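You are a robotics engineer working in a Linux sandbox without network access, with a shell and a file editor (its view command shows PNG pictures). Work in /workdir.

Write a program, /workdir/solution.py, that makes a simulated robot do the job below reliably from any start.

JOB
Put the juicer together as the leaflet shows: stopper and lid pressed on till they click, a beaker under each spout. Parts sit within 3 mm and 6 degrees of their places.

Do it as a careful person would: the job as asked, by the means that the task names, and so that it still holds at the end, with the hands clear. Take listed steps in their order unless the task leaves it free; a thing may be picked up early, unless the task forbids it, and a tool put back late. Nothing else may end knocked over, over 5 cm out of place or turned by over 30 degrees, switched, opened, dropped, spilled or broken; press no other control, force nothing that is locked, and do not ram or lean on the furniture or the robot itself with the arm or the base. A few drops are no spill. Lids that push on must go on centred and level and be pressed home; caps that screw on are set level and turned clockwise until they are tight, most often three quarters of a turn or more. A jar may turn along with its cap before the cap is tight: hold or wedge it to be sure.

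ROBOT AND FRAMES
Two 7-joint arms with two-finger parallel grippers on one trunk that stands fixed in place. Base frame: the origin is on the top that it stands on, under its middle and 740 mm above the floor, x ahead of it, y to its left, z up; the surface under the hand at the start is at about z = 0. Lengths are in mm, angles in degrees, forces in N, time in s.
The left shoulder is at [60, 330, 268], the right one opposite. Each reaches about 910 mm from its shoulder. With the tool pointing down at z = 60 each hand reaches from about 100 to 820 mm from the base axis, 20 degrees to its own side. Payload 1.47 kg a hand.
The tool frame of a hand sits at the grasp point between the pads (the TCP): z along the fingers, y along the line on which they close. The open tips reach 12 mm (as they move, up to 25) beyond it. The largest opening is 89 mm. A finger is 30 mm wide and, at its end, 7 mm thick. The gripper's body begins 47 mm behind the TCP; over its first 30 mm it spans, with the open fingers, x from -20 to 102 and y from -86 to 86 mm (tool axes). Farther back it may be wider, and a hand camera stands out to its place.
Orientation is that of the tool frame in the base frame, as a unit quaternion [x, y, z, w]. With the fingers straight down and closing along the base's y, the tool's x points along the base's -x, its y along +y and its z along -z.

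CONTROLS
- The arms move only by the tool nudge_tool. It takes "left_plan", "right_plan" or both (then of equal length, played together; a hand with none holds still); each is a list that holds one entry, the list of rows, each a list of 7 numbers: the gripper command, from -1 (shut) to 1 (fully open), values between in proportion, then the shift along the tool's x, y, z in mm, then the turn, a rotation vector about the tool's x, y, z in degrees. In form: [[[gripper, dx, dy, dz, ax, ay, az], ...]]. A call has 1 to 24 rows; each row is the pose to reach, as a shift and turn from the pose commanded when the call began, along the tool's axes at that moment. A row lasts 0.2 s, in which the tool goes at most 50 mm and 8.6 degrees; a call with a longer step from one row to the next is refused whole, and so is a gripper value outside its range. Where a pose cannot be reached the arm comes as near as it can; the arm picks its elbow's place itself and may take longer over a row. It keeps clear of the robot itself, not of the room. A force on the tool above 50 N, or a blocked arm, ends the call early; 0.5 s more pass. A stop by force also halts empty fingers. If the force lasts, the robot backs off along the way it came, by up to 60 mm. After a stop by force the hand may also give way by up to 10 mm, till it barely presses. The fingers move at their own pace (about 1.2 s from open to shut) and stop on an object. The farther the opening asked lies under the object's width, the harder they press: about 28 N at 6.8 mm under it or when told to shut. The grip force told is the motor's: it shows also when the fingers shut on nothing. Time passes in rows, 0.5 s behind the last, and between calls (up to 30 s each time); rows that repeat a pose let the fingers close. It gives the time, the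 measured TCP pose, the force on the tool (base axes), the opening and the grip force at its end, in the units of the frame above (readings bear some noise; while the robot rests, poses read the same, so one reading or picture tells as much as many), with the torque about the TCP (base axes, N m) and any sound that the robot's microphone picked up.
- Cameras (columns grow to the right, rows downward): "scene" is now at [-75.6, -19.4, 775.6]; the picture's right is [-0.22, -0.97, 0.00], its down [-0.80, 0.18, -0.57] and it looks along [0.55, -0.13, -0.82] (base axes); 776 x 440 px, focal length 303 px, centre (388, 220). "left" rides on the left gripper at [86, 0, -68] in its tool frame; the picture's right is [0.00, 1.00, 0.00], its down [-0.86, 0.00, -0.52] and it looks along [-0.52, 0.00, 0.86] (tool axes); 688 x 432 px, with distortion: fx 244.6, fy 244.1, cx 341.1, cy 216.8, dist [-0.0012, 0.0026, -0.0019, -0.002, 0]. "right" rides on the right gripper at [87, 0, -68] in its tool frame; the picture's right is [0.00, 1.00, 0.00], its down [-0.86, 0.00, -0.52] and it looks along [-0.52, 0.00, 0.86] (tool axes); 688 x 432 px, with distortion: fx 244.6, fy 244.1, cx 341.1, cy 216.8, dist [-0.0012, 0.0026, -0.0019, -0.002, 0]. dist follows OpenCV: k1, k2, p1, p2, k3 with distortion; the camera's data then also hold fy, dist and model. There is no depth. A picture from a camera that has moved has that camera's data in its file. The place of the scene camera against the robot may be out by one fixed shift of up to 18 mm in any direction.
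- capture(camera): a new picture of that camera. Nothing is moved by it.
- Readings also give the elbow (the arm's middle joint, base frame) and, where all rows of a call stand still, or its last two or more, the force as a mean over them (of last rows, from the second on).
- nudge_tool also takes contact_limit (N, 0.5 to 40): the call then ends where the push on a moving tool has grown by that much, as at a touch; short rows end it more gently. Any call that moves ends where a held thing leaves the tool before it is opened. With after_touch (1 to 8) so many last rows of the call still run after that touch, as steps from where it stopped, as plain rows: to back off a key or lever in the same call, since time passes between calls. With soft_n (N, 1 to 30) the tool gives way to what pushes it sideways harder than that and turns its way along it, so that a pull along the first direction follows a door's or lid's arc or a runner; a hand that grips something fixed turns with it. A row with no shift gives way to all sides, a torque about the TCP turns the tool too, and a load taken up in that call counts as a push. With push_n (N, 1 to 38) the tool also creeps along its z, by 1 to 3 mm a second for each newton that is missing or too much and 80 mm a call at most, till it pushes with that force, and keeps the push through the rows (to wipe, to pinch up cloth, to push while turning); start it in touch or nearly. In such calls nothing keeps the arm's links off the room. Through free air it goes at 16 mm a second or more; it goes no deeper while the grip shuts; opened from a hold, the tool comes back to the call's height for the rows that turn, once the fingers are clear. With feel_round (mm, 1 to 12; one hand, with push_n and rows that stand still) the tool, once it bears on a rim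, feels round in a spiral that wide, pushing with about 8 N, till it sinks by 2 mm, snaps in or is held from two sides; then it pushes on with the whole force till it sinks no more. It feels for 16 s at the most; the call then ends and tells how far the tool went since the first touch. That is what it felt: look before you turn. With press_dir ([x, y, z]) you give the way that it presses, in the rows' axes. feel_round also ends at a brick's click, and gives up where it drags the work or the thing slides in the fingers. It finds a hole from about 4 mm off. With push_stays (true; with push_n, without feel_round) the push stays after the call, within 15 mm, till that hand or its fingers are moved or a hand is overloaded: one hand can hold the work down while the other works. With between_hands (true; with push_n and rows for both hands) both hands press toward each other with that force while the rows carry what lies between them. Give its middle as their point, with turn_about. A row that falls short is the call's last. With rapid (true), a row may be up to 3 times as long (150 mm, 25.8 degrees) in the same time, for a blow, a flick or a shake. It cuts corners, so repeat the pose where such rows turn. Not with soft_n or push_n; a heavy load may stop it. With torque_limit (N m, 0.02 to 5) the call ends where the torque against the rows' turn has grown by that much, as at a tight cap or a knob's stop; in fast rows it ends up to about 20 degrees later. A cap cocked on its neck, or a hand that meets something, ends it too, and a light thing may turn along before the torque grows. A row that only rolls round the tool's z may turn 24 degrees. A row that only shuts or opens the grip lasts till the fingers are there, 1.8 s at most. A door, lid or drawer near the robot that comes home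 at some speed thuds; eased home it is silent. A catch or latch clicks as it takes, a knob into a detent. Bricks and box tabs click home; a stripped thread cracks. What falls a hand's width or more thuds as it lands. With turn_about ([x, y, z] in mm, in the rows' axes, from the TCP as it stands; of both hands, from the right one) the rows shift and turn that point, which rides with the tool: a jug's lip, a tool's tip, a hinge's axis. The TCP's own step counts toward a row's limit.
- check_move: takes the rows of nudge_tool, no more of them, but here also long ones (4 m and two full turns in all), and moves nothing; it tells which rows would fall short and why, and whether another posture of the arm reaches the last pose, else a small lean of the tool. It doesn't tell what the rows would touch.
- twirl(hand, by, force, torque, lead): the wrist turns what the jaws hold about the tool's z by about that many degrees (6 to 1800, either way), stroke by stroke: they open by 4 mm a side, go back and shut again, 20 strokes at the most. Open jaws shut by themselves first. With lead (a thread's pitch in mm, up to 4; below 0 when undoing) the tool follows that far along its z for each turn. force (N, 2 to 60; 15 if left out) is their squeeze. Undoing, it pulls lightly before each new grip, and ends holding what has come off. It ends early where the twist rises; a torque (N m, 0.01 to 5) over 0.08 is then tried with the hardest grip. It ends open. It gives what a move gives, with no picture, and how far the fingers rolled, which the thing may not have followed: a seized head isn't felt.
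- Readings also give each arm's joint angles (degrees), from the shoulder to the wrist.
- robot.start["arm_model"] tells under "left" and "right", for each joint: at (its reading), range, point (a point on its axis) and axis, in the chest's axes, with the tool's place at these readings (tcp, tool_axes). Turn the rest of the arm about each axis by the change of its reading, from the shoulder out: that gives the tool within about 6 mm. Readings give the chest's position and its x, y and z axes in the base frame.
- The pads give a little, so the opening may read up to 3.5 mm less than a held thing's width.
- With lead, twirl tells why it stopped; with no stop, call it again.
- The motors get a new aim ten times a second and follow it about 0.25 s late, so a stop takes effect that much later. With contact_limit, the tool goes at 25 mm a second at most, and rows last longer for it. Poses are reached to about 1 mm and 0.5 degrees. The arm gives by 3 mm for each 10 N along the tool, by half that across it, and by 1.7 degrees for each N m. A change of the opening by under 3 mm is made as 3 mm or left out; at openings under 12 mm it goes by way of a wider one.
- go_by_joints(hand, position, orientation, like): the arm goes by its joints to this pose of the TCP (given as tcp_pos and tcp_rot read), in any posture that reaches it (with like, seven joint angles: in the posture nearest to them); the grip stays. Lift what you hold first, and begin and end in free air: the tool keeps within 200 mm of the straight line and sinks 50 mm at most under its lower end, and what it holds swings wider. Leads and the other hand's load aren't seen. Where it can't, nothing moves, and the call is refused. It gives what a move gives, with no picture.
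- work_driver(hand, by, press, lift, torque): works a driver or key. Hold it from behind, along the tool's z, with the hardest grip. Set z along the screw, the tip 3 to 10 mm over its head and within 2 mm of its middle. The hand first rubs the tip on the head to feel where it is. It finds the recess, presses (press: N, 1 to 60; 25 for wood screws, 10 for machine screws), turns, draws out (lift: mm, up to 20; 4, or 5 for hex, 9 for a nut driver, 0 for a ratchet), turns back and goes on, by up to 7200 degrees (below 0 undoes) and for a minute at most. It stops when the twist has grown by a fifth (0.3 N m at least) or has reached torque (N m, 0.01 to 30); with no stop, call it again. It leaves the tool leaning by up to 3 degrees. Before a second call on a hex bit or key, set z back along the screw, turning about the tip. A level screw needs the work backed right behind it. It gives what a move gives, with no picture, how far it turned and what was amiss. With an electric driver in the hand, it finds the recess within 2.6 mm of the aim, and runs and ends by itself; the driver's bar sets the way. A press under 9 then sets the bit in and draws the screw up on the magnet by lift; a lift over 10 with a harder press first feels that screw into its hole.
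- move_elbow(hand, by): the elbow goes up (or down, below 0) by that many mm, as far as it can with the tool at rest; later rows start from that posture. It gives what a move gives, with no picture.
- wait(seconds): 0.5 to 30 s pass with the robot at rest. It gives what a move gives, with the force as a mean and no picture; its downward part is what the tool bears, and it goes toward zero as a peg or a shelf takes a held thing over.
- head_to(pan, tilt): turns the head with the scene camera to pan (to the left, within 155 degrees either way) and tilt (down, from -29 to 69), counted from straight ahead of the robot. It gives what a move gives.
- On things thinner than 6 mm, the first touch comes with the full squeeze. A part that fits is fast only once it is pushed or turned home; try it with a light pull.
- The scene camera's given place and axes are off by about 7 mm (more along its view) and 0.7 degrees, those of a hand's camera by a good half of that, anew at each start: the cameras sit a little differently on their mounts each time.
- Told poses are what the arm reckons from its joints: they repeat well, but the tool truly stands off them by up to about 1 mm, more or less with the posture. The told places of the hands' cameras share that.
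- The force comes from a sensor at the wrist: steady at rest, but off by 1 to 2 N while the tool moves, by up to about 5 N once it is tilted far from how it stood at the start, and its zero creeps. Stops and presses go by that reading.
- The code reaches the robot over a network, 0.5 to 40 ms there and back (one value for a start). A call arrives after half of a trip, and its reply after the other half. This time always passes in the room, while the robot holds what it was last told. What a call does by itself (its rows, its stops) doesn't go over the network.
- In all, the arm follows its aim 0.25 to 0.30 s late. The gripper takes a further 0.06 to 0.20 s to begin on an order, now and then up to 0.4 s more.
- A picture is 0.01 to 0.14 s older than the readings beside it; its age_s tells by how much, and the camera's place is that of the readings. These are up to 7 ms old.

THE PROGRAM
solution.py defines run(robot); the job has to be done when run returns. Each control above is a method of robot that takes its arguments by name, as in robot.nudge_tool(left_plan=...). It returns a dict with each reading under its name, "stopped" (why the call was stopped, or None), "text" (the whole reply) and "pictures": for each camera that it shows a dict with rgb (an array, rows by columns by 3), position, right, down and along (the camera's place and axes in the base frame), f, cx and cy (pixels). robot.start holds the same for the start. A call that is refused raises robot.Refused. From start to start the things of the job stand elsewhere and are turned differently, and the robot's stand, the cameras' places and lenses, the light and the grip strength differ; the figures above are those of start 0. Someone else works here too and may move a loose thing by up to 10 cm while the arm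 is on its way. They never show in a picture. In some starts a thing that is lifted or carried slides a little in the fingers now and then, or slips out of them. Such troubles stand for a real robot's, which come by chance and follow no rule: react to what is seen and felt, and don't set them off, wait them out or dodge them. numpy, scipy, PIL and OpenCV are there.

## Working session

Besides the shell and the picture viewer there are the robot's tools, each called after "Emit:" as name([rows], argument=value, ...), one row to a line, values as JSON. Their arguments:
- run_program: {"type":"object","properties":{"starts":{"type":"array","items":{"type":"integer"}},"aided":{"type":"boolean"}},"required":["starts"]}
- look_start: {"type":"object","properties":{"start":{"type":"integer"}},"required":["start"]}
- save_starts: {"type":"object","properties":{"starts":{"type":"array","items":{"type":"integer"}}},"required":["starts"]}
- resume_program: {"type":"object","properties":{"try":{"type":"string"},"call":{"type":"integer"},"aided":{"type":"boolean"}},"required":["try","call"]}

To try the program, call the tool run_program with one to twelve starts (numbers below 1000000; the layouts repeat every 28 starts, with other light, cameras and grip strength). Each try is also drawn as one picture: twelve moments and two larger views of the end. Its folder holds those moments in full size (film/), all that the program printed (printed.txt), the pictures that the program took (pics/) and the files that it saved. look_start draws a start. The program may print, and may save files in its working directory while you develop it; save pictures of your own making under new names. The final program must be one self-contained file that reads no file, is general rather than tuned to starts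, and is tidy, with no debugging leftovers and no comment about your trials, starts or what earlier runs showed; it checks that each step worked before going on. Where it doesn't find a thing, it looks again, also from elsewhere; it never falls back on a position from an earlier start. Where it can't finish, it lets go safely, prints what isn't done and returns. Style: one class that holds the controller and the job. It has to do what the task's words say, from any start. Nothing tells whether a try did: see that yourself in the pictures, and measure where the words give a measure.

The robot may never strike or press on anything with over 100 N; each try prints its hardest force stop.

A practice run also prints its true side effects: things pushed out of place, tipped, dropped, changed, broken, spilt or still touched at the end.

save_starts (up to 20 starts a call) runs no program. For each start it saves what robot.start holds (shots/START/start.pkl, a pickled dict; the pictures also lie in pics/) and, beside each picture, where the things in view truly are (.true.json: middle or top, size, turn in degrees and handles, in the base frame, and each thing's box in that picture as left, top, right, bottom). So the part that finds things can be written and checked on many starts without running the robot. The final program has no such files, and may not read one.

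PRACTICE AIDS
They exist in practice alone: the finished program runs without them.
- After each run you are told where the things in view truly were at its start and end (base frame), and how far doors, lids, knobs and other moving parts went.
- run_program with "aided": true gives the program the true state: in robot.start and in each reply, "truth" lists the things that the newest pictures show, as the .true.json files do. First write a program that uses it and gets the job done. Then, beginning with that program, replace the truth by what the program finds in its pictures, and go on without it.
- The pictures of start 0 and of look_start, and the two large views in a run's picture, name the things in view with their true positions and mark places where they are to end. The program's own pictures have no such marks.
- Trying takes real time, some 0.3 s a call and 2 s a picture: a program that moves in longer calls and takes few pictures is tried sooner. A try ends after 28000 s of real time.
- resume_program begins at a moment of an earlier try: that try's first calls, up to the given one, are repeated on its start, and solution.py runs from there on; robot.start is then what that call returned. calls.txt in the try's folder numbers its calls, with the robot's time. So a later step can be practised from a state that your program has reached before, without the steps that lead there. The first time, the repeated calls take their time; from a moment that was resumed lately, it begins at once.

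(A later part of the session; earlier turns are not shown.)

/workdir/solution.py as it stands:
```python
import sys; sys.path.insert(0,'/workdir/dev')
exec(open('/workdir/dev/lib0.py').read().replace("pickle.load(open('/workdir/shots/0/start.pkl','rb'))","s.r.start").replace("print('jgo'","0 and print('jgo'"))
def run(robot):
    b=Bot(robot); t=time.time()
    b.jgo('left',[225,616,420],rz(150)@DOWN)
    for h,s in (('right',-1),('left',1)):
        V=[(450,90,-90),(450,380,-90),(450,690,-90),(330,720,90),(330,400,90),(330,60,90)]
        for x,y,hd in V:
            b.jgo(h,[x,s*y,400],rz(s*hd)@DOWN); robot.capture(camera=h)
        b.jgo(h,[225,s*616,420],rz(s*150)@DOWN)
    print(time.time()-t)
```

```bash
open('src/c_vis.py','w').write(s)
EOF
cat > src/d_job.py <<'EOF'

# ---------------------------------------------------------------- the job

def tightness(room, least, ample):
    """A cost for little room."""
    return 10 * np.maximum(1 - room / ample, 0) ** 2 + UNFIT * (room < least)


def raised(frames, height):
    return upright(z=height) @ frames


class JuicerJob:
    """Drives the robot and keeps what is known about the parts. A step that fails raises RuntimeError."""

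    def __init__(self, robot):
        self.robot = robot
        self.reading = robot.start
        self.arms = {hand: read_arm(robot.start, hand) for hand in HANDS}
        self.aim = {hand: self.tool(hand) for hand in HANDS}
        self.opening = dict.fromkeys(HANDS, 89)
        self.mounts = {hand: body(pose(), MOUNT) for hand in HANDS}
        self.table = {}                         # the table's colour in each camera
        self.parked = set()
        self.sounds = []
        self.fixtures = [body(upright(), KNOWN, 'post')]
        self.fixtures += [body(upright(*arm.points[0, :2]), KNOWN, 'column') for arm in self.arms.values()]
        self.heights = np.full(np.mgrid[GROUND].shape[1:], float(CLUTTER_TOP))
        self.room = None                        # distance from the clutter
        self.wall = np.inf
        self.base = None
        self.loose = []                         # parts on the table
        self.placed = []
        self.held = None

    # ------------------------------------------------------------ readings and plain moves

    def call(self, control, **arguments):
        self.reading = getattr(self.robot, control)(**arguments)
        if self.reading.get('heard'):
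            self.sounds.append(str(self.reading['heard']))
        D.call(self, control, arguments)  #D
        return self.reading

    def tool(self, hand):
        return pose(self.reading[hand + '_tcp_pos'],
                    Rotation.from_quat(self.reading[hand + '_tcp_rot']).as_rotvec(degrees=True))

    def joints(self, hand):
        return np.array(self.reading[hand + '_joint angles'], float)

    def gap(self, hand):
        return self.reading[hand + '_finger_gap']

    def lift_force(self, hand):
        return self.reading[hand + '_contact_force'][2]

    def nudge(self, hand, moves, **limits):
        rows = [[self.opening[hand] / 44.5 - 1, *map(float, move)] for move in moves]
        return self.call('nudge_tool', **{hand + '_plan': [rows]}, **limits)

    def grip(self, hand, opening):
        if opening != self.opening[hand]:
            self.opening[hand] = opening
            self.nudge(hand, np.zeros((1, 6)))

    def glide(self, hand, target, step=25, touch=None):
        """Goes straight to a pose, in rows of some mm. Gives False if a touch or anything else stopped it."""
        self.parked.discard(hand)
        while True:
            move = twist(inverse(self.aim[hand]) @ target)
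            count = int(np.ceil(max(norm(move[:3]) / step, norm(move[3:]) / 5, 1)))
            moves = np.outer(np.arange(1, min(count, 24) + 1) / count, move)
            if self.nudge(hand, moves, **({'contact_limit': touch} if touch else {}))['stopped']:
                self.aim[hand] = self.tool(hand)
                return False
            self.aim[hand] = self.aim[hand] @ pose(moves[-1, :3], moves[-1, 3:])
            D.landed(self, hand)  #D
            if count <= 24:
                return True

    def swing(self, hand, target, joints):
        """Goes to a pose by the joints."""
        self.parked.discard(hand)
        try:
            self.call('go_by_joints', hand=hand, position=target[:3, 3].tolist(), like=joints.tolist(),
                      orientation=Rotation.from_matrix(target[:3, :3]).as_quat().tolist())
        except self.robot.Refused as refusal:
            raise RuntimeError(f'the {hand} arm cannot go there: {refusal}')
        self.aim[hand] = target
        D.landed(self, hand, joints)  #D
        if self.reading['stopped'] or norm(self.tool(hand)[:3, 3] - target[:3, 3]) > 4:
            self.aim[hand] = self.tool(hand)
            raise RuntimeError(f'the {hand} arm was stopped on its way: {self.reading["stopped"]}')

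    # ------------------------------------------------------------ room and routes

    def things(self, without=None):
        held = self.held.part if self.held else None
        return [thing for thing in [self.base] + self.placed + self.loose
                if thing is not None and thing is not without and thing is not held]

    def clutter_distance(self, points):
        if self.room is None:
            return points[..., 2] - CLUTTER_TOP + 50
        cells = (points - [GROUND[0].start, GROUND[1].start, 0]) / 10
        room = ndimage.map_coordinates(self.room, np.moveaxis(cells, -1, 0), order=1, mode='nearest')
        return np.minimum(room, self.wall - points[..., 0])

    def crowding(self, hand, points, radii, things, least, ample):
        """For each of several clouds of points or spheres: a cost for how near it comes to things and clutter."""
        flat = points.reshape(-1, 3)
        low, high = flat.min(0) - 170, flat.max(0) + 170
        near = [thing for thing in things + self.fixtures
                if (low[:2] < thing.pose[:2, 3]).all() and (thing.pose[:2, 3] < high[:2]).all()]
        cost = tightness((self.clutter_distance(points) - radii).min(1), 1, 20 + ample)
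        for thing in near:
            room = (distances(flat, [thing]).reshape(points.shape[:2]) - radii).min(1)
            cost += tightness(room, *((8, 30) if thing.kind in ('post', 'column') else (least, ample)))
        for other, arm in self.arms.items():
            spheres = link_spheres(arm, self.parking(other)[1][None])[0]
            for centre, radius in zip(spheres if other != hand else spheres[:2].mean(0)[None],
                                      LINK_RADII if other != hand else [85]):
                if (low < centre).all() and (centre < high).all():
                    cost += tightness((norm(points - centre) - radii - radius).min(1), 8, 30)
        return cost

    def arm_cost(self, hand, joints, things):
        spheres = link_spheres(self.arms[hand], joints)
        return self.crowding(hand, spheres[:, 5:], LINK_RADII[5:], things, 8, 30)

    def rate(self, hand, paths, shell, things, load=None, beside=()):
        """The cost of each of several short paths of the tool, with points that ride on it."""
        arm, count = self.arms[hand], len(paths)
        joints, miss = solve(arm, paths[:, [0, -1]].reshape(-1, 4, 4))
        cost = strain(arm, joints, miss).reshape(count, 2).sum(1)
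        joints = joints.reshape(count, 2, 7)
        cost += UNFIT * (abs(joints[:, 0] - joints[:, 1]).max(1) > 70)
        fit = cost < UNFIT
        if fit.any():
            cost[fit] += self.arm_cost(hand, joints[fit].reshape(-1, 7), things).reshape(-1, 2).max(1)
            fit = cost < UNFIT
        if fit.any():
            cost[fit] += self.crowding(hand, carry(paths[fit], shell).reshape(fit.sum(), -1, 3), 0, things, 1, 12)
            if load is not None:
                points = carry(paths[fit], load[fit][:, None]).reshape(fit.sum(), -1, 3)
                cost[fit] += self.crowding(hand, points, 0, list(beside), 2, 10)
        return cost

    def parking(self, hand):
        """The pose and the joint angles in which an arm waits."""
        arm = self.arms[hand]
        if not hasattr(arm, 'parking'):
            target = tool_pose((225, HANDS[hand] * 616, 420), HANDS[hand] * 150)
            arm.parking = target, solve(arm, target[None])[0][0]
        return arm.parking

    def park(self, hand):
        if hand not in self.parked:
            self.route(hand, self.parking(hand)[0])
            self.parked.add(hand)

    def travel(self, hand, target):
        """Takes a hand to a pose, with the other arm out of the way."""
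        for other in HANDS:
            if other != hand:
                self.park(other)
        self.route(hand, target)

    def route(self, hand, target):
        """Goes by the joints, rising first and sinking last as far as the room asks for."""
        arm, things, lifts = self.arms[hand], self.things(), np.array([0, 50, 110, 180, 260])
        ends = np.concatenate([raised(self.tool(hand), lifts), raised(target, lifts)])
        for end, lift in zip(ends, np.tile(lifts, 2)):
            wrist = end[:3, 3] - WRIST * end[:3, 2] - arm.points[0]
            out = norm(wrist[:2])
            if lift:
                end[:2, 3] += wrist[:2] * (np.clip(out, 260, np.sqrt(max(680 ** 2 - wrist[2] ** 2, 9e4))) / out - 1)
        joints, miss = solve(arm, ends)
        joints[0], miss[0] = self.joints(hand), 0
        usable = np.flatnonzero((miss < 1) & (abs(joints) < abs(arm.limits).max(1) - 1).all(1) & (ends[:, 2, 3] < 520))
        first, last = [i for i in usable if i < 5], [i for i in usable if i >= 5]
        if 5 not in last:
            raise RuntimeError(f'the {hand} arm does not reach there')
        shell = hand_points(self.gap(hand), spacing=25)
        if self.held and self.held.hand == hand:
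            shell = np.vstack([shell, carry(self.held.place, part_points(self.held.part.kind))])

        def leg(start, end, count, ample):
            between = np.linspace(joints[start], joints[end], count)[1:-1]
            points = carry(forward(arm, between)[0], shell)
            return (self.crowding(hand, points, 0, things, 3, ample) + self.arm_cost(hand, between, things)).max()

        ups = {i: leg(0, i, 6, 15) if i else 0 for i in first}
        downs = {j: leg(j, 5, 6, 15) if j > 5 else 0 for j in last}
        cost, i, j = min((ups[i] + leg(i, j, 18, 60) + downs[j] + 0.3 * (i + j - 5), i, j) for i in first for j in last)
        D.log('route', hand, round(cost, 1), i, j - 5)  #D
        stops = list(dict.fromkeys([0, i, j, 5]))
        for start, end in zip(stops, stops[1:]):
            pieces = int(abs(joints[end, 0] - joints[start, 0]) // 65) + 1
            for between in np.linspace(joints[start], joints[end], pieces + 1)[1:-1]:
                self.swing(hand, forward(arm, between[None])[0][0], between)
            self.swing(hand, ends[end], joints[end])

    # ------------------------------------------------------------ looking

    def look(self, hand):
        shot = self.robot.capture(camera=hand)['pictures'][hand]
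        picture = develop(shot, hand, self.tool(hand), self.gap(hand), self.mounts[hand])
        if hand in self.table:
            picture.colours = colour_maps(picture.image, self.table[hand])
        D.look(self, picture)  #D
        return picture

    def tour(self):
        """Pictures of the whole table from both hands."""
        pictures = []
        for hand, side in HANDS.items():
            self.grip(hand, 89)
            own = []
            for x, y, heading in SURVEY:
                self.travel(hand, tool_pose((x, side * y, 400), side * heading))
                own.append(self.look(hand))
            if hand not in self.table:
                set_true(own)
                self.table[hand] = table_colour(own)
                for picture in own:
                    picture.colours = colour_maps(picture.image, self.table[hand])
            pictures += own
        return pictures

    def survey(self):
        """Finds all parts that are still wanted, trues the cameras on them and maps what else stands about."""
        pictures = self.tour()
        wanted = [step[0] for step in STEPS[len(self.placed):]] + ['base'] * (not self.placed)
        fixed = [self.base] + self.placed if self.placed else []
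        candidates = [size_up(pictures, kind, x, y, fixed) for kind in dict.fromkeys(wanted)
                      for x, y in spot(pictures, kind, (-60, 740, -1150, 800), 2 + 2 * wanted.count(kind))]
        clear = self.choose(candidates, wanted, 0.55)
        settle(clear, clear + fixed, True)
        for thing in candidates:
            if not any(thing is other for other in clear):
                settle([thing], fixed, False)
        found = self.choose(candidates, wanted, 0.38)
        self.loose = [thing for thing in found if thing.kind != 'base']
        self.base = next((thing for thing in found if thing.kind == 'base'), self.base if self.placed else None)
        for picture in pictures:
            carve(self.heights, picture)
        self.wall = np.mgrid[GROUND[0]][(self.heights == 0).sum(1) >= 10].max() + 5
        self.room = clutter_room(self.heights, self.things() + self.fixtures)
        D.surveyed(self, candidates)  #D

    @staticmethod
    def choose(candidates, wanted, least):
        """The best fitting candidates that are wanted and do not stand in one another."""
        chosen = []
        for thing in sorted(candidates, key=lambda thing: -thing.fit):
            if (thing.fit > least and [other.kind for other in chosen].count(thing.kind) < wanted.count(thing.kind)
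                    and all(norm(thing.pose[:2, 3] - other.pose[:2, 3])
                            > 0.8 * (MARKS[thing.kind][1] + MARKS[other.kind][1]) for other in chosen)):
                chosen.append(thing)
        return chosen

    def track(self, picture, thing, others, spread=STANDING, roam=6):
        """Fits a thing anew near where it was. Gives whether it is there."""
        before = thing.pose
        believe(thing, before, spread)
        put(thing, best_shift(picture, thing, others, roam)[0])
        refine([(picture, thing)], others)
        fit, weight = agreement(picture, thing, others, thing.pose[None])
        D.tracked(self, picture, thing, before, fit[0], weight, others)  #D
        if fit[0] < SHOWS or weight < 30:
            put(thing, before)
            return False
        return True

    def recognise(self, pictures, thing):
        """Looks for a part on the table within a hand's breadth of where it was. Gives whether it is found."""
        x, y = thing.pose[:2, 3]
        others = self.things(without=thing)
        candidates = [size_up(pictures, thing.kind, *place, others)
                      for place in spot(pictures, thing.kind, (x - 200, x + 200, y - 200, y + 200), 4)]
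        candidates = [candidate for candidate in candidates
                      if all(norm(candidate.pose[:2, 3] - other.pose[:2, 3]) > 30 for other in others)]
        for candidate in candidates:
            settle([candidate], others, False)
        D.log('recognise', thing.kind, [(round(c.fit, 2), c.pose[:2, 3].round()) for c in candidates])  #D
        found = self.choose(candidates, [thing.kind], SHOWS)
        if found:
            believe(thing, found[0].pose, STANDING)
        return bool(found)

    def views_of(self, hand, centre, count):
        """Pictures of a place from well above it and from headings far apart."""
        views = tool_pose((0, 0, 0), HEADINGS)
        views[:, :3, 3] = np.r_[centre[:2], 0] + views[:, :3, 0] * 50 + [0, 0, max(centre[2] + 170, 290)]
        cost = self.rate(hand, views[:, None], hand_points(self.gap(hand)), self.things())
        pictures = []
        while len(pictures) < count and cost.min() < UNFIT:
            best = cost.argmin()
            cost += 30 * np.maximum(1 - abs(wrap(HEADINGS - HEADINGS[best])) / 150, 0)
            self.travel(hand, views[best])
            pictures.append(self.look(hand))
        return pictures

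    def find_again(self, hand, picture, thing):
        """Finds a part that is not where it was: in the picture at hand, from above, or on the whole table."""
        if not (picture and self.recognise([picture], thing)):
            self.grip(hand, 89)
            if not self.recognise(self.views_of(hand, thing.pose[:3, 3], 3), thing):
                self.survey()

    def see_held(self, picture):
        """Measures how the held part sits in the fingers, which may have changed."""
        held, others = self.held, self.things()
        part, expected = held.part, picture.tool @ held.place
        believe(part, expected, GRIPPED, held.pinch)
        refine([(picture, part)], others, (3, 2, 1.5))
        steady, steady_fit = part.pose, fit_of([picture], part, others)
        believe(part, expected, SLID, held.pinch)
        random = np.random.default_rng(0)
        mean, scatter = np.zeros(6), 2 * inverse(part.certainty)
        for _ in range(4):
            moves = random.multivariate_normal(mean, scatter, 1200)
            fit, _ = agreement(picture, part, others, expected @ pose(moves[:, :3], moves[:, 3:]))
            best = moves[np.argsort(-fit)[:40]]
            mean, scatter = best.mean(0), np.cov(best.T) + 0.01 * inverse(part.certainty)
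            put(part, expected @ pose(best[0, :3], best[0, 3:]))
        refine([(picture, part)], others, (2, 1.5))
        slid_fit = fit_of([picture], part, others)
        D.held(self, picture, expected, steady, steady_fit, slid_fit)  #D
        if slid_fit < steady_fit + 0.04:
            put(part, steady)
        held.place = inverse(picture.tool) @ part.pose

    # ------------------------------------------------------------ choosing a grasp

    def ways_in(self, goal):
        """The ways by which a part can come to a goal, each as shifts from there back to where it hovers."""
        if goal.rise:
            return np.array([[(0, 0, share * goal.rise) for share in (0, 0.15, 0.35, 0.65, 1)]])
        outward = self.seat(goal)[:3, 3] - self.base.pose[:3, 3]
        ways = []
        for turn, length in ((0, 40), (-45, 55), (45, 55), (-90, 60), (90, 60)):
            shift = upright(yaw=turn)[:3, :3] @ outward * length / norm(outward)
            ways.append([(0, 0, 0), 0.5 * shift + (0, 0, 8), shift + (0, 0, 8), shift + (0, 0, 70), shift + (0, 0, 165)])
        return np.array(ways)

    @staticmethod
    def seat(goal):
        return goal.support.pose @ pose(goal.offset)

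    def rate_ways(self, hand, part, frames, places, ways, opening):
        """Costs, by way, of setting a part at some poses, or taking it there, when it sits so in the tool."""
        grip = GRIPS[part.kind]
        shell = hand_points(opening, tip_reach(grip.width))
        beside = [thing for thing in self.things(without=part)
                  if frames[0, 2, 3] < 1 or not any(thing is other for other in [self.base] + self.placed)]
        load = carry(places, part_points(part.kind))
        tools = frames @ inverse(places)
        own = carry(inverse(places), shell)
        own = distances(own.reshape(-1, 3), [body(pose(), KNOWN, part.kind)]).reshape(own.shape[:2]).min(1)
        return np.array([self.rate(hand, pose(way) @ tools[:, None], shell, self.things(without=part), load, beside)
                         for way in ways]) + tightness(own, 1, 5)

    def grasp_costs(self, part, frame, ways, opening):
        """The cost of each of a part's grasps at a pose, by hand, lean, radius and heading."""
        tools = grasps(part.kind)[0]
        places = inverse(tools.reshape(-1, 4, 4))
        frames = np.tile(frame, (len(places), 1, 1))
        return np.array([self.rate_ways(hand, part, frames, places, ways, opening).min(0).reshape(tools.shape[:3])
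                         for hand in HANDS])

    @staticmethod
    def best_grasp(kind, taking, setting):
        """The least cost of taking and setting down with one grasp, and which hand and grasp that is."""
        period = PERIOD.get(kind, 15)
        setting = np.min([np.roll(setting, turn // 15, -1) for turn in range(0, 360, period)], 0)
        cost = taking + setting + (np.array(GRIPS[kind].leans)[:, None, None] / 20) ** 2
        hand, *index = np.unravel_index(cost.argmin(), cost.shape)
        return cost.min(), list(HANDS)[hand], tuple(index)

    def free_spots(self, part, near):
        """Goals on the bare table, the roomiest and nearest to a place first."""
        grid = np.mgrid[160:560:20, -700:500:20, 20:21].reshape(3, -1).T.astype(float)
        room = np.minimum(distances(grid, self.things(without=part) + self.fixtures).min(0), self.clutter_distance(grid))
        room -= norm(part_points(part.kind)[:, :2]).max()
        merit = np.where(room > 12, np.minimum(room, 70) - 0.2 * norm(grid[:, :2] - near), -np.inf)
        spots = []
        while len(spots) < 5 and np.isfinite(merit.max()):
            spots.append(grid[merit.argmax(), :2])
            merit[norm(grid[:, :2] - spots[-1]) < 70] = -np.inf
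        return [Record(support=body(upright(*place, 0, yaw), KNOWN), offset=(0, 0, 0), rise=PICK_RISE, final=False)
                for place in spots for yaw in range(0, PERIOD.get(part.kind, 90), 90)]

    def plan(self, part, goal):
        """The hand and grasp that bring a part to its goal, or to a stop half way from where that can be done."""
        grip, lift = GRIPS[part.kind], self.ways_in(Record(rise=PICK_RISE))
        taking = self.grasp_costs(part, part.pose, lift, grip.come) + part.refused
        setting = self.grasp_costs(part, self.seat(goal), self.ways_in(goal), grip.leave)
        best = *self.best_grasp(part.kind, taking, setting), goal
        D.log('plan', part.kind, best[:3], taking.reshape(2, -1).min(1), setting.reshape(2, -1).min(1))  #D
        enough = taking.min() + setting.min() + 30
        for stop in self.free_spots(part, (340, 0)) if enough < best[0] and enough < 2 * UNFIT else ():
            there = self.grasp_costs(part, self.seat(stop), lift, grip.come)
            cost, *choice = self.best_grasp(part.kind, taking, there)
            cost = max(cost, self.best_grasp(part.kind, there, setting)[0]) + 15
            D.log('  stop', self.seat(stop)[:2, 3], cost)  #D
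            if cost < best[0]:
                best = cost, *choice, stop
            if best[0] < enough:
                break
        if best[0] >= UNFIT:
            raise RuntimeError(f'no hand can bring the {part.kind} to its place')
        return best[1:]

    # ------------------------------------------------------------ taking and setting down

    def holds(self):
        """Whether the fingers still stand as wide as the part is."""
        return abs(self.gap(self.held.hand) - GRIPS[self.held.part.kind].width) < 3.5

    def take(self, part, hand, index):
        """Takes a part with a grasp. Gives False if it stands too far from where the grasp was chosen."""
        grip, planned = GRIPS[part.kind], part.pose
        grasp, pinch = (table[index] for table in grasps(part.kind))
        self.grip(hand, grip.come)
        self.travel(hand, raised(planned @ grasp, PICK_RISE))
        hover = self.aim[hand]
        for height in (grip.depth + 14, 0):
            picture = self.look(hand)
            if not self.track(picture, part, self.things(), STANDING if part.pose[2, 3] < 1 else SEATED):
                self.glide(hand, hover)
                self.find_again(hand, picture, part)
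                return False
            if part.kind not in PERIOD:
                put(part, part.pose @ upright(yaw=yaw_of(planned) - yaw_of(part.pose)))
            moved = twist(inverse(planned) @ part.pose)
            if norm(moved[:3]) > 8 or norm(moved[3:]) > 8:
                self.glide(hand, hover)
                return False
            target = part.pose @ grasp
            level = raised(target, self.aim[hand][2, 3] - target[2, 3])
            if not (self.glide(hand, level) and self.glide(hand, raised(target, height), 5, touch=6)):
                self.glide(hand, raised(self.aim[hand], hover[2, 3] - self.aim[hand][2, 3]))
                part.refused[(list(HANDS).index(hand), *index)] += 20
                raise RuntimeError(f'the fingers met something on their way to the {part.kind}')
        self.grip(hand, 0)
        self.held = Record(part=part, hand=hand, place=inverse(grasp), pinch=pinch)
        if not (self.holds() and self.glide(hand, raised(target, 16), 8)
                and self.glide(hand, raised(target, PICK_RISE)) and self.holds()):
            raise RuntimeError(f'the {part.kind} did not stay in the fingers')
        return True

    def level_tool(self, goal, turn):
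        """The tool's pose with the held part at its goal, turned so about its axis."""
        frame = self.seat(goal) @ upright(yaw=turn)
        return frame @ inverse(self.held.place)

    def carry_over(self, goal):
        """Brings the held part over its goal. Gives its turn there and the way in."""
        hand, part = self.held.hand, self.held.part
        self.see_held(self.look(hand))
        turns, ways = np.arange(0, 360, PERIOD.get(part.kind, 15)), self.ways_in(goal)
        cost = self.rate_ways(hand, part, self.seat(goal) @ upright(yaw=turns),
                              np.tile(self.held.place, (len(turns), 1, 1)), ways, GRIPS[part.kind].leave)
        way, turn = np.unravel_index(cost.argmin(), cost.shape)
        D.log('carry', part.kind, round(cost.min(), 1), 'way', way, 'turn', turns[turn])  #D
        if cost.min() >= 2 * UNFIT:
            raise RuntimeError(f'the {part.kind} cannot be set down as it sits in the fingers')
        self.travel(hand, pose(ways[way, -1]) @ self.level_tool(goal, turns[turn]))
        return turns[turn], ways[way]

    def see_juicer(self, picture, others, support=None):
        """Measures the juicer as a whole, and then the part that the next one sits on."""
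        if not self.track(picture, self.base, others, KNOWN, 3):
            return False
        if support is not None and support is not self.base:
            self.track(picture, support, others, np.multiply(KNOWN, 0.6), 1)
        return True

    def line_up(self, goal, turn, shift):
        """Looks at the held part and its goal, and moves till the one hovers right over the other."""
        hand = self.held.hand
        for _ in range(4):
            if not self.holds():
                raise RuntimeError(f'the {self.held.part.kind} slipped out of the fingers')
            picture = self.look(hand)
            self.see_held(picture)
            if goal.final and not self.see_juicer(picture, self.things() + [self.held.part], goal.support):
                D.log('juicer not seen')  #D
            target = pose(shift) @ self.level_tool(goal, turn)
            change = twist(inverse(self.aim[hand]) @ target)
            self.glide(hand, target)
            if norm(change[:3]) < 5 and norm(change[3:]) < 3:
                return

    def press(self, hand, most):
        """Pushes down in small steps till something clicks or the force has grown by so much."""
        self.sounds.clear()
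        rest, lowest = self.lift_force(hand), self.tool(hand)[2, 3] - 14
        for _ in range(16):
            moved = self.glide(hand, raised(self.aim[hand], -1.6))
            D.log('  press', self.tool(hand)[2, 3], self.lift_force(hand) - rest, self.sounds)  #D
            if self.clicked() or not moved or self.lift_force(hand) - rest > most or self.tool(hand)[2, 3] < lowest:
                break
        return self.clicked()

    def clicked(self):
        return any('snap' in sound or 'click' in sound for sound in self.sounds)

    def set_down(self, goal):
        """Brings the held part to its goal, feels it go home, and lets go."""
        hand, part = self.held.hand, self.held.part
        turn, way = self.carry_over(goal)
        proud = SNAP_TRAVEL.get(part.kind, 0) if goal.final else 0
        for aside in TRIES:
            self.line_up(goal, turn, way[-1] if goal.rise else way[-2])
            home = pose((*aside, 0)) @ self.level_tool(goal, turn)
            self.sounds.clear()
            free = self.glide(hand, pose(way[-1] if goal.rise else way[-2]) @ home)
            for shift in [] if goal.rise else way[2:0:-1]:
                free = free and self.glide(hand, pose(shift) @ home, 5, touch=5)
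            if free and self.glide(hand, raised(home, proud + 6), 5, touch=6):
                self.glide(hand, raised(home, -6), 1.5, touch=4)
            short = self.tool(hand)[2, 3] - home[2, 3]
            D.log('set', part.kind, 'aside', aside, 'short', round(short, 1), self.reading[hand + '_contact_force'], self.sounds)  #D
            if not self.holds():
                raise RuntimeError(f'the {part.kind} slipped out of the fingers')
            if short < proud + 2.5:
                break
            for shift in way[-1:] if goal.rise else way[2:4]:
                self.glide(hand, pose(shift) @ home)
        else:
            raise RuntimeError(f'the {part.kind} does not go into its place')
        part.clicked = self.clicked() or (part.kind == 'stopper' and goal.final and self.press(hand, 30))
        believe(part, self.seat(goal) @ upright(yaw=turn), SEATED)
        self.let_go(home, way)

    def let_go(self, home, way):
        """Opens the fingers and leaves by the way that the part came."""
        hand, part = self.held.hand, self.held.part
        self.aim[hand] = raised(self.aim[hand], 0)
        self.grip(hand, GRIPS[part.kind].leave)
        self.held = None
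        self.glide(hand, pose(way[2]) @ home, 10)
        self.glide(hand, pose(way[-1] + [0, 0, max(0, 70 - way[-1, 2])]) @ home)

    def press_on(self, part):
        """Presses a part home with the finger tips, in its middle. Gives whether it clicked."""
        if part.kind == 'lid':
            opening, top, headings = 54, 52.6, np.array([-100, -90, -80, 80, 90, 100])
        else:
            opening, top, headings = 0, 25.5, HEADINGS
        tools = part.pose @ tool_pose((0, 0, top + tip_reach(opening)), headings)
        rise = np.linspace(3, 85, 4)
        paths = raised(tools[:, None], rise)
        costs = np.array([self.rate(hand, paths, hand_points(opening), self.things()) + 3 * (hand in self.parked)
                          for hand in HANDS])
        which, best = np.unravel_index(costs.argmin(), costs.shape)
        hand = list(HANDS)[which]
        if costs.min() >= 2 * UNFIT:
            raise RuntimeError(f'no hand reaches the {part.kind} to press it')
        self.grip(hand, opening)
        self.travel(hand, paths[best, -1])
        self.sounds.clear()
        if self.glide(hand, raised(tools[best], 10), 5, touch=5):
            self.glide(hand, raised(tools[best], -4), 1.5, touch=4)
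        D.log('press_on', self.tool(hand)[2, 3] - tools[best, 2, 3], self.sounds)  #D
        clicked = self.clicked() or self.press(hand, 36)
        self.glide(hand, paths[best, -1])
        return clicked, hand

    def sits_right(self, hand, part, goal):
        """Looks whether a part that was let go is where it belongs."""
        picture = self.look(hand)
        self.see_juicer(picture, self.things())
        seen = self.track(picture, part, self.things(), SEATED if goal.rise else STANDING, 4)
        error = twist(inverse(self.seat(goal)) @ part.pose)
        tilt, turn = tilt_of(part.pose), wrap(yaw_of(part.pose) - yaw_of(self.seat(goal)), PERIOD.get(part.kind, 1))
        D.log('sits', part.kind, seen, error[:3], 'tilt', round(tilt, 1), 'turn', round(turn, 1))  #D
        return seen and norm(error[:2]) < 2.6 and abs(error[2]) < 2.8 and tilt < 4 and abs(turn) < 5

    def recover(self):
        """After a failed step: sets down what is still held, and clears the hands."""
        if self.held and self.holds():
            part = self.held.part
            for stop in self.free_spots(part, self.tool(self.held.hand)[:2, 3]):
                try:
                    return self.set_down(stop)
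                except RuntimeError:
                    if not self.holds():
                        break
        if self.held and not self.holds():
            hand, part = self.held.hand, self.held.part
            fell = self.tool(hand) @ self.held.place
            self.grip(hand, GRIPS[part.kind].leave)
            self.held = None
            believe(part, upright(*fell[:2, 3], 0, yaw_of(fell)), STANDING)
            self.glide(hand, raised(self.aim[hand], 60))
            self.find_again(hand, None, part)

    # ------------------------------------------------------------ the steps

    def next_part(self, kind, goal):
        """The loose part of a kind that stands nearest to a goal."""
        for _ in range(2):
            parts = [part for part in self.loose if part.kind == kind]
            if parts:
                part = min(parts, key=lambda part: norm(part.pose[:2, 3] - self.seat(goal)[:2, 3]))
                if not hasattr(part, 'refused'):
                    part.refused = np.zeros((2,) + grasps(kind)[0].shape[:3])
                return part
            self.survey()
        raise RuntimeError(f'the {kind} is not to be seen')

    def attempt(self, kind, support, offset, rise):
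        """One go at a step. Gives whether the part is then in its place."""
        support = next(thing for thing in [self.base] + self.placed if thing.kind == support)
        goal = Record(support=support, offset=offset, rise=rise, final=True)
        part = self.next_part(kind, goal)
        hand, index, goal = self.plan(part, goal)
        if not self.take(part, hand, index):
            return False
        self.set_down(goal)
        if not goal.final:
            return False
        if kind in SNAP_TRAVEL and not part.clicked:
            self.sits_right(hand, part, goal)
            part.clicked, hand = self.press_on(part)
        if not self.sits_right(hand, part, goal) or (kind in SNAP_TRAVEL and not part.clicked):
            return False
        seat = self.seat(goal)
        put(part, upright(*part.pose[:2, 3], seat[2, 3], yaw_of(part.pose)))
        self.loose = [other for other in self.loose if other is not part]
        self.placed.append(part)
        if rise:
            self.base.riders.append(part)
        return True

    def do_step(self, step):
        for _ in range(8):
            try:
                if self.attempt(*step):
                    return True
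            except RuntimeError as trouble:
                print(f'{step[0]}: {trouble}')
                D.trouble(self, trouble)  #D
                self.recover()
        return False

    def run(self):
        self.survey()
        D.stage(self, 'survey')  #D
        for number, step in enumerate(STEPS):
            if not self.do_step(step):
                print('Not done:', ', '.join(step[0] for step in STEPS[number:]))
                break
            D.stage(self, step[0])  #D
        for hand in HANDS:
            self.park(hand)


def run(robot):
    JuicerJob(robot).run()
EOF
python3 - <<'EOF'
s=open('/workdir/src/b_model.py').read()
s=s.replace("SNAP_TRAVEL = {","""PICK_RISE = 90                                  # from how high a hand comes down on a part
TRIES = ((0, 0), (0, 0), (1.5, 0), (-1.5, 0), (0, 1.5), (0, -1.5))      # shifts to try if a part does not go in
SHOWS = 0.42                                    # the fit from which a part counts as seen
SURVEY = ((450, 90, -90), (450, 380, -90), (450, 690, -90), (330, 720, 90), (330, 400, 90), (330, 60, 90))
SNAP_TRAVEL = {""")
open('/workdir/src/b_model.py','w').write(s)
EOF
cat > dev/dbg.py <<'EOF'
import os, time, pickle, sys
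os.environ['OMP_NUM_THREADS']='1'
cv2.setNumThreads(1)
np.set_printoptions(precision=1,suppress=True,linewidth=200)
class D:
    n=0; t0=time.time(); pics=[]; land=[]; k=0; fails=0; job=None; truth={}
    def log(*a): print(f'[{D.n}]',*a,flush=True)
    def call(j,c,a):
        D.n+=1; r=j.reading
        if r.get('stopped') and 'as much as was asked' not in r['stopped']: D.log('STOPPED',c,r['stopped'])
        if r.get('heard'): D.log('heard',r['heard'])
    def landed(j,h,q=None):
        e=twist(j.tool(h)@inverse(j.aim[h])); e[:3]=j.tool(h)[:3,3]-j.aim[h][:3,3]; D.land.append((D.n,h,q is not None,e,j.joints(h),j.reading[h+'_contact_force']))
        if norm(e[:3])>2.5 and abs(j.lift_force(h))<6 or (q is not None and abs(q-j.joints(h)).max()>8): D.log('LANDED',h,e,j.joints(h),q)
    def look(j,p):
        D.n+=1; p.n=D.n; p.gap=j.gap(p.hand)
        D.pics.append(dict(n=D.n,hand=p.hand,tool=p.tool,gap=p.gap,mount=p.mount.pose.copy(),things=[(t.kind,t.pose.copy()) for t in j.things()],held=j.held and (j.held.part.kind,j.held.place.copy(),j.held.pinch),table=j.table.get(p.hand)))
    def note(p,kind,frame,tag,fit,others):
        D.pics[-1].setdefault('fits',[]).append((kind,frame.copy(),tag,fit))
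    def tracked(j,p,t,before,fit,w,others):
        D.log('track',t.kind+'+'*bool(t.riders),p.hand[0],f'fit {fit:.2f} w {w:.0f}',twist(inverse(before)@t.pose)); D.note(p,t.kind,t.pose,'track',fit,others)
    def held(j,p,exp,steady,f1,f2):
        h=j.held; r=lambda T:twist(inverse(exp@h.pinch)@T@h.pinch)
        D.log('held',h.part.kind,f'gap {p.gap} steady {f1:.2f}',r(steady),f'slid {f2:.2f}',r(h.part.pose),'SLID' if f2>=f1+0.04 else ''); D.note(p,h.part.kind,h.part.pose if f2>=f1+0.04 else steady,'held',max(f1,f2),None)
    def surveyed(j,c):
        D.log('survey wall',j.wall,{h:twist(m.pose) for h,m in j.mounts.items()})
        for t in j.things(): print('    ',t.kind,t.pose[:2,3],round(float(yaw_of(t.pose)),1),round(getattr(t,'fit',0),2),'next',[round(x.fit,2) for x in c if x.kind==t.kind and not any(x is y for y in j.things())])
        pickle.dump((j.heights,j.wall,[(t.kind,t.pose) for t in j.things()],j.arms),open('map.pkl','wb'))
    def trouble(j,t):
        D.fails+=1; D.save()
        if D.fails>MAXFAIL: raise SystemError('too many troubles')
    def save(): pickle.dump((D.pics,D.land),open('log.pkl','wb'))
    def stage(j,s):
        D.log('== done',s,'clock',j.reading['clock'],'real',round(time.time()-D.t0),'cpu',round(time.process_time())); D.save()
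        if s==STOPAFTER: raise SystemError('stop')
MAXFAIL=4; STOPAFTER=None
_run=run
def run(robot):
    try: _run(robot)
    except SystemError as e: print('ABORT',e)
    finally: D.save()
EOF
cat > dev/build.py <<'EOF'
import sys,glob,re
s=''.join(open(f).read() for f in sorted(glob.glob('/workdir/src/[a-e]_*.py')))
if 'final' in sys.argv: s=''.join(l for l in s.splitlines(True) if not l.rstrip().endswith('#D'))
else: s+='\n'+open('/workdir/dev/dbg.py').read()+'\n'+'\n'.join(sys.argv[1:])+'\n'
s=re.sub(r'\n{4,}','\n\n\n',s)
open('/workdir/solution.py','w').write(s); compile(s,'solution.py','exec'); print(len(s.splitlines()),'lines')
EOF
cat > dev/t8.py <<'EOF'
from dv import *
class D:
    log=staticmethod(print)
class R: pass
for s in map(int,sys.argv[1:]):
    ps,F,M=pickle.load(open(f'/tmp/sv{s}.pkl','rb')); r=R(); r.start=TR.start(s%28); j=JuicerJob(r)
    F=[body(t.pose,STANDING,t.kind) for t in F]
    j.base=F[0]; j.loose=F[1:]
    for p in ps: carve(j.heights,p)
    j.wall=np.mgrid[GROUND[0]][(j.heights==0).sum(1)>=10].max()+5; j.room=clutter_room(j.heights,j.things()+j.fixtures)
    print('=====',s,j.base.pose[:2,3],yaw_of(j.base.pose))
    for kind,sup,off,rise in STEPS:
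        t0=time.time(); g=Record(support=next(t for t in [j.base]+j.placed if t.kind==sup),offset=off,rise=rise,final=True); part=j.next_part(kind,g)
        try: h,i,gg=j.plan(part,g); print('     ->',h,GRIPS[kind].leans[i[0]],gg.final,round(time.time()-t0,1))
        except RuntimeError as e: print('   XXX',e,part.pose[:2,3])
        part.pose=j.seat(g); j.loose=[o for o in j.loose if o is not part]; j.placed.append(part)
EOF
cd dev; export OMP_NUM_THREADS=1 OPENBLAS_NUM_THREADS=1; (python3 t8.py 31 35 36 > /tmp/o1 2>&1 & python3 t8.py 41 47 55 > /tmp/o2 2>&1; wait); cat /tmp/o1 /tmp/o2 | sed 's/np.float64//g; s/np.int64//g'
```

```text
===== 31 [ 263.46 -174.05] 33.71249495150915
Traceback (most recent call last):
  File "/workdir/dev/t8.py", line 14, in <module>
    try: h,i,gg=j.plan(part,g); print('     ->',h,GRIPS[kind].leans[i[0]],gg.final,round(time.time()-t0,1))
                ~~~~~~^^^^^^^^
  File "/workdir/src/d_job.py", line 402, in plan
    D.log('plan', part.kind, best[:3], taking.reshape(2, -1).min(1), setting.reshape(2, -1).min(1))  #D
    ^
NameError: name 'D' is not defined
===== 41 [ 399.45 -135.73] 88.79149321917834
Traceback (most recent call last):
  File "/workdir/dev/t8.py", line 14, in <module>
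    try: h,i,gg=j.plan(part,g); print('     ->',h,GRIPS[kind].leans[i[0]],gg.final,round(time.time()-t0,1))
                ~~~~~~^^^^^^^^
  File "/workdir/src/d_job.py", line 402, in plan
    D.log('plan', part.kind, best[:3], taking.reshape(2, -1).min(1), setting.reshape(2, -1).min(1))  #D
    ^
NameError: name 'D' is not defined
```

```bash
cd /workdir/dev; sed -i 's/^class R: pass/import dv; dv.D=D\nclass R: pass/' t8.py; export OMP_NUM_THREADS=1 OPENBLAS_NUM_THREADS=1; (python3 t8.py 31 35 36 > /tmp/o1 2>&1 & python3 t8.py 41 47 55 > /tmp/o2 2>&1; wait); cat /tmp/o1 /tmp/o2 | sed 's/np.float64//g; s/np.int64//g; s/\(\.[0-9]\)[0-9]*/\1/g' | tr -s ' ' | awk '/->|XXX/{printf "%s\n",$0;next} /=====/{print;next} {printf "%s",$0}'
```

```text
===== 31 [ 263.4 -174.0] 33.7
plan bowl ((0.8), 'right', ((1), (0), (5))) [ 0.1 200.3] [0. 0.] -> right -15 True 1.4
plan stopper ((6.3), 'right', ((0), (0), (12))) [3.4 3.8 ] [2.3 2.3] -> right 0 True 1.2
plan cage ((4.6), 'right', ((0), (0), (5))) [0. 0.] [4.6 4.6] -> right 0 True 1.8
plan strainer ((5.3), 'right', ((0), (0), (5))) [0. 0.] [5.3 5.3] -> right 0 True 1.7
plan auger ((8.2), 'right', ((3), (0), (13))) [3.0 5.8] [0. 0.] -> right -30 True 0.9
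plan lid ((0.2), 'right', ((0), (0), (12))) [ 0. 200.3] [0. 0.] -> right 0 True 1.2
plan pusher ((1.4), 'right', ((0), (0), (9))) [0. 0.0] [0.9 0.9] -> right 0 True 1.5
plan beaker ((2.8), 'right', ((3), (0), (0))) [0. 0.] [0.5 6.0] -> right -30 True 3.3
plan beaker ((103.5), 'right', ((1), (0), (13))) [ 0. 200.] [103.0 100. ] XXX no hand can bring the beaker to its place [ 410.2 -638.4]
===== 35 [ 197.5 -490.1] 125.9
plan bowl ((5.9), 'right', ((0), (0), (22))) [ 4.9 203.1] [ 0.8 203.4] -> right 0 True 0.8
plan stopper ((10.7), 'right', ((3), (0), (0))) [ 0. 200.1] [ 8.5 100.1] -> right -30 True 0.5
plan cage ((6.4), 'right', ((0), (0), (20))) [0.7 0. ] [ 4.9 204.9] -> right 0 True 0.9
plan strainer ((5.6), 'right', ((0), (0), (3))) [0. 0.] [ 5.6 205.3] -> right 0 True 0.9
plan auger ((0.7), 'right', ((1), (0), (17))) [0. 0.] [ 0.1 106.2] -> right -15 True 0.7
plan lid ((4.6), 'right', ((0), (0), (0))) [ 4.3 203.9 ] [ 0. 203.2] -> right 0 True 0.7
plan pusher ((1.4), 'right', ((0), (0), (5))) [0. 0.1] [0.9 1.0] -> right 0 True 1.0
plan beaker ((105.1), 'left', ((6), (0), (13))) [0.4 0.0] [103.1 100. ] XXX no hand can bring the beaker to its place [ 476.8 -146.3]
plan beaker ((8.2), 'right', ((3), (0), (17))) [ 5.7 203.0] [ 0. 200.] -> right -30 True 1.9
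===== 36 [241.1 138.7] -29.0
plan bowl ((0.0), 'right', ((0), (0), (15))) [0. 0.] [0. 0.0] -> right 0 True 1.6
plan stopper ((2.9), 'right', ((0), (0), (3))) [0. 5.9] [2.3 2.3] -> right 0 True 0.8
plan cage ((4.6), 'right', ((0), (1), (10))) [ 0. 103.3] [4.6 4.7] -> right 0 True 1.2
plan strainer ((108.1), 'right', ((1), (1), (8))) [100. 106.1] [5.3 5.5] XXX no hand can bring the strainer to its place [460.0 334.8 ]
plan auger ((8.2), 'right', ((4), (0), (16))) [ 2.9 103.7] [0. 0.] -> right 30 True 1.1
plan lid ((0.0), 'right', ((0), (0), (0))) [0. 0.] [0. 0.] -> right 0 True 1.2
plan pusher ((6.2), 'left', ((5), (0), (20))) [100. 0.2] [0.9 0.9] -> left -45 True 1.4
plan beaker ((2.2), 'right', ((3), (0), (11))) [0. 0.] [0. 0.] -> right -30 True 4.6
plan beaker ((111.8), 'left', ((6), (0), (15))) [100. 1.9] [100. 103.0] XXX no hand can bring the beaker to its place [435.1 468.3]
===== 41 [ 399.4 -135.7] 88.7
plan bowl ((0.8), 'right', ((1), (1), (12))) [ 0.1 200.3] [0. 0.] -> right -15 True 0.6
plan stopper ((3.3), 'left', ((1), (0), (4))) [0.0 0. ] [2.3 2.7] -> left -15 True 0.7
plan cage ((5.2), 'right', ((0), (0), (3))) [0.5 0.5] [4.6 4.6] -> right 0 True 1.0
plan strainer ((5.3), 'right', ((0), (0), (0))) [0. 7.5] [5.3 5.3] -> right 0 True 0.9
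plan auger ((0.0), 'right', ((0), (0), (0))) [0. 0.0] [0. 0.] -> right 0 True 1.1
plan lid ((0.0), 'right', ((0), (0), (0))) [ 0. 200.6] [0. 0.] -> right 0 True 0.6
plan pusher ((5.2), 'left', ((3), (0), (8))) [0. 0.] [0.9 0.9] -> left -30 True 0.8
plan beaker ((7.0), 'right', ((3), (0), (0))) [0. 0.3] [4.4 7.1] -> right -30 True 2.2
plan beaker ((2.4), 'right', ((3), (0), (0))) [ 0. 200.] [ 0.1 100. ] -> right -30 True 2.3
===== 47 [ 318.5 -120.4] -24.3
plan bowl ((0.7), 'left', ((1), (0), (8))) [0.2 0. ] [0. 0.] -> left -15 True 0.8
plan stopper ((2.9), 'right', ((0), (0), (4))) [0. 0.] [2.3 2.7] -> right 0 True 0.8
plan cage ((4.6), 'right', ((0), (0), (7))) [0. 0.8] [4.6 4.6] -> right 0 True 1.7
plan strainer ((8.4), 'right', ((0), (0), (16))) [ 3.0 106.1] [5.3 5.3] -> right 0 True 1.3
plan auger ((0.5), 'right', ((1), (0), (8))) [0. 1.2] [0. 0.] -> right -15 True 1.4
plan lid ((0.2), 'right', ((0), (0), (10))) [ 0. 200.4] [0. 0.] -> right 0 True 1.2
plan pusher ((1.6), 'right', ((2), (0), (17))) [0. 7.0] [0.9 0.9] -> right 15 True 1.6
plan beaker ((2.2), 'right', ((3), (0), (0))) [0. 0.] [0. 9.3] -> right -30 True 3.5
plan beaker ((3.4), 'right', ((3), (0), (17))) [ 0.0 200. ] [1.1 3.2 ] -> right -30 True 2.9
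===== 55 [ 562.6 -250.4] -179.5
plan bowl ((0.1), 'right', ((0), (0), (20))) [ 0. 200.] [0. 0.4] -> right 0 True 0.8
plan stopper ((3.3), 'left', ((1), (0), (6))) [0. 0.] [2.4 2.3] -> left -15 True 0.8
plan cage ((4.6), 'right', ((0), (0), (4))) [0. 0.] [ 4.6 103.2] -> right 0 True 1.1
plan strainer ((5.3), 'right', ((0), (0), (14))) [0. 0.] [ 5.3 204.0] -> right 0 True 1.0
plan auger ((0.0), 'right', ((0), (0), (8))) [0. 0.] [0. 2.9] -> right 0 True 0.8
plan lid ((0.0), 'right', ((0), (0), (2))) [ 0. 201.5] [0. 0.] -> right 0 True 0.8
plan pusher ((1.1), 'right', ((0), (0), (10))) [0. 0.] [0.9 0.9] -> right 0 True 0.8
plan beaker ((9.0), 'right', ((3), (0), (1))) [6.2 6.2] [0.1 0. ] -> right -30 True 3.7
plan beaker ((100.5), 'right', ((1), (0), (0))) [ 0. 200.] [100. 100.] XXX no hand can bring the beaker to its place [ 285.2 -636.4]
```

```bash
cd /workdir; python3 dev/build.py
```

```text
1437 lines
```

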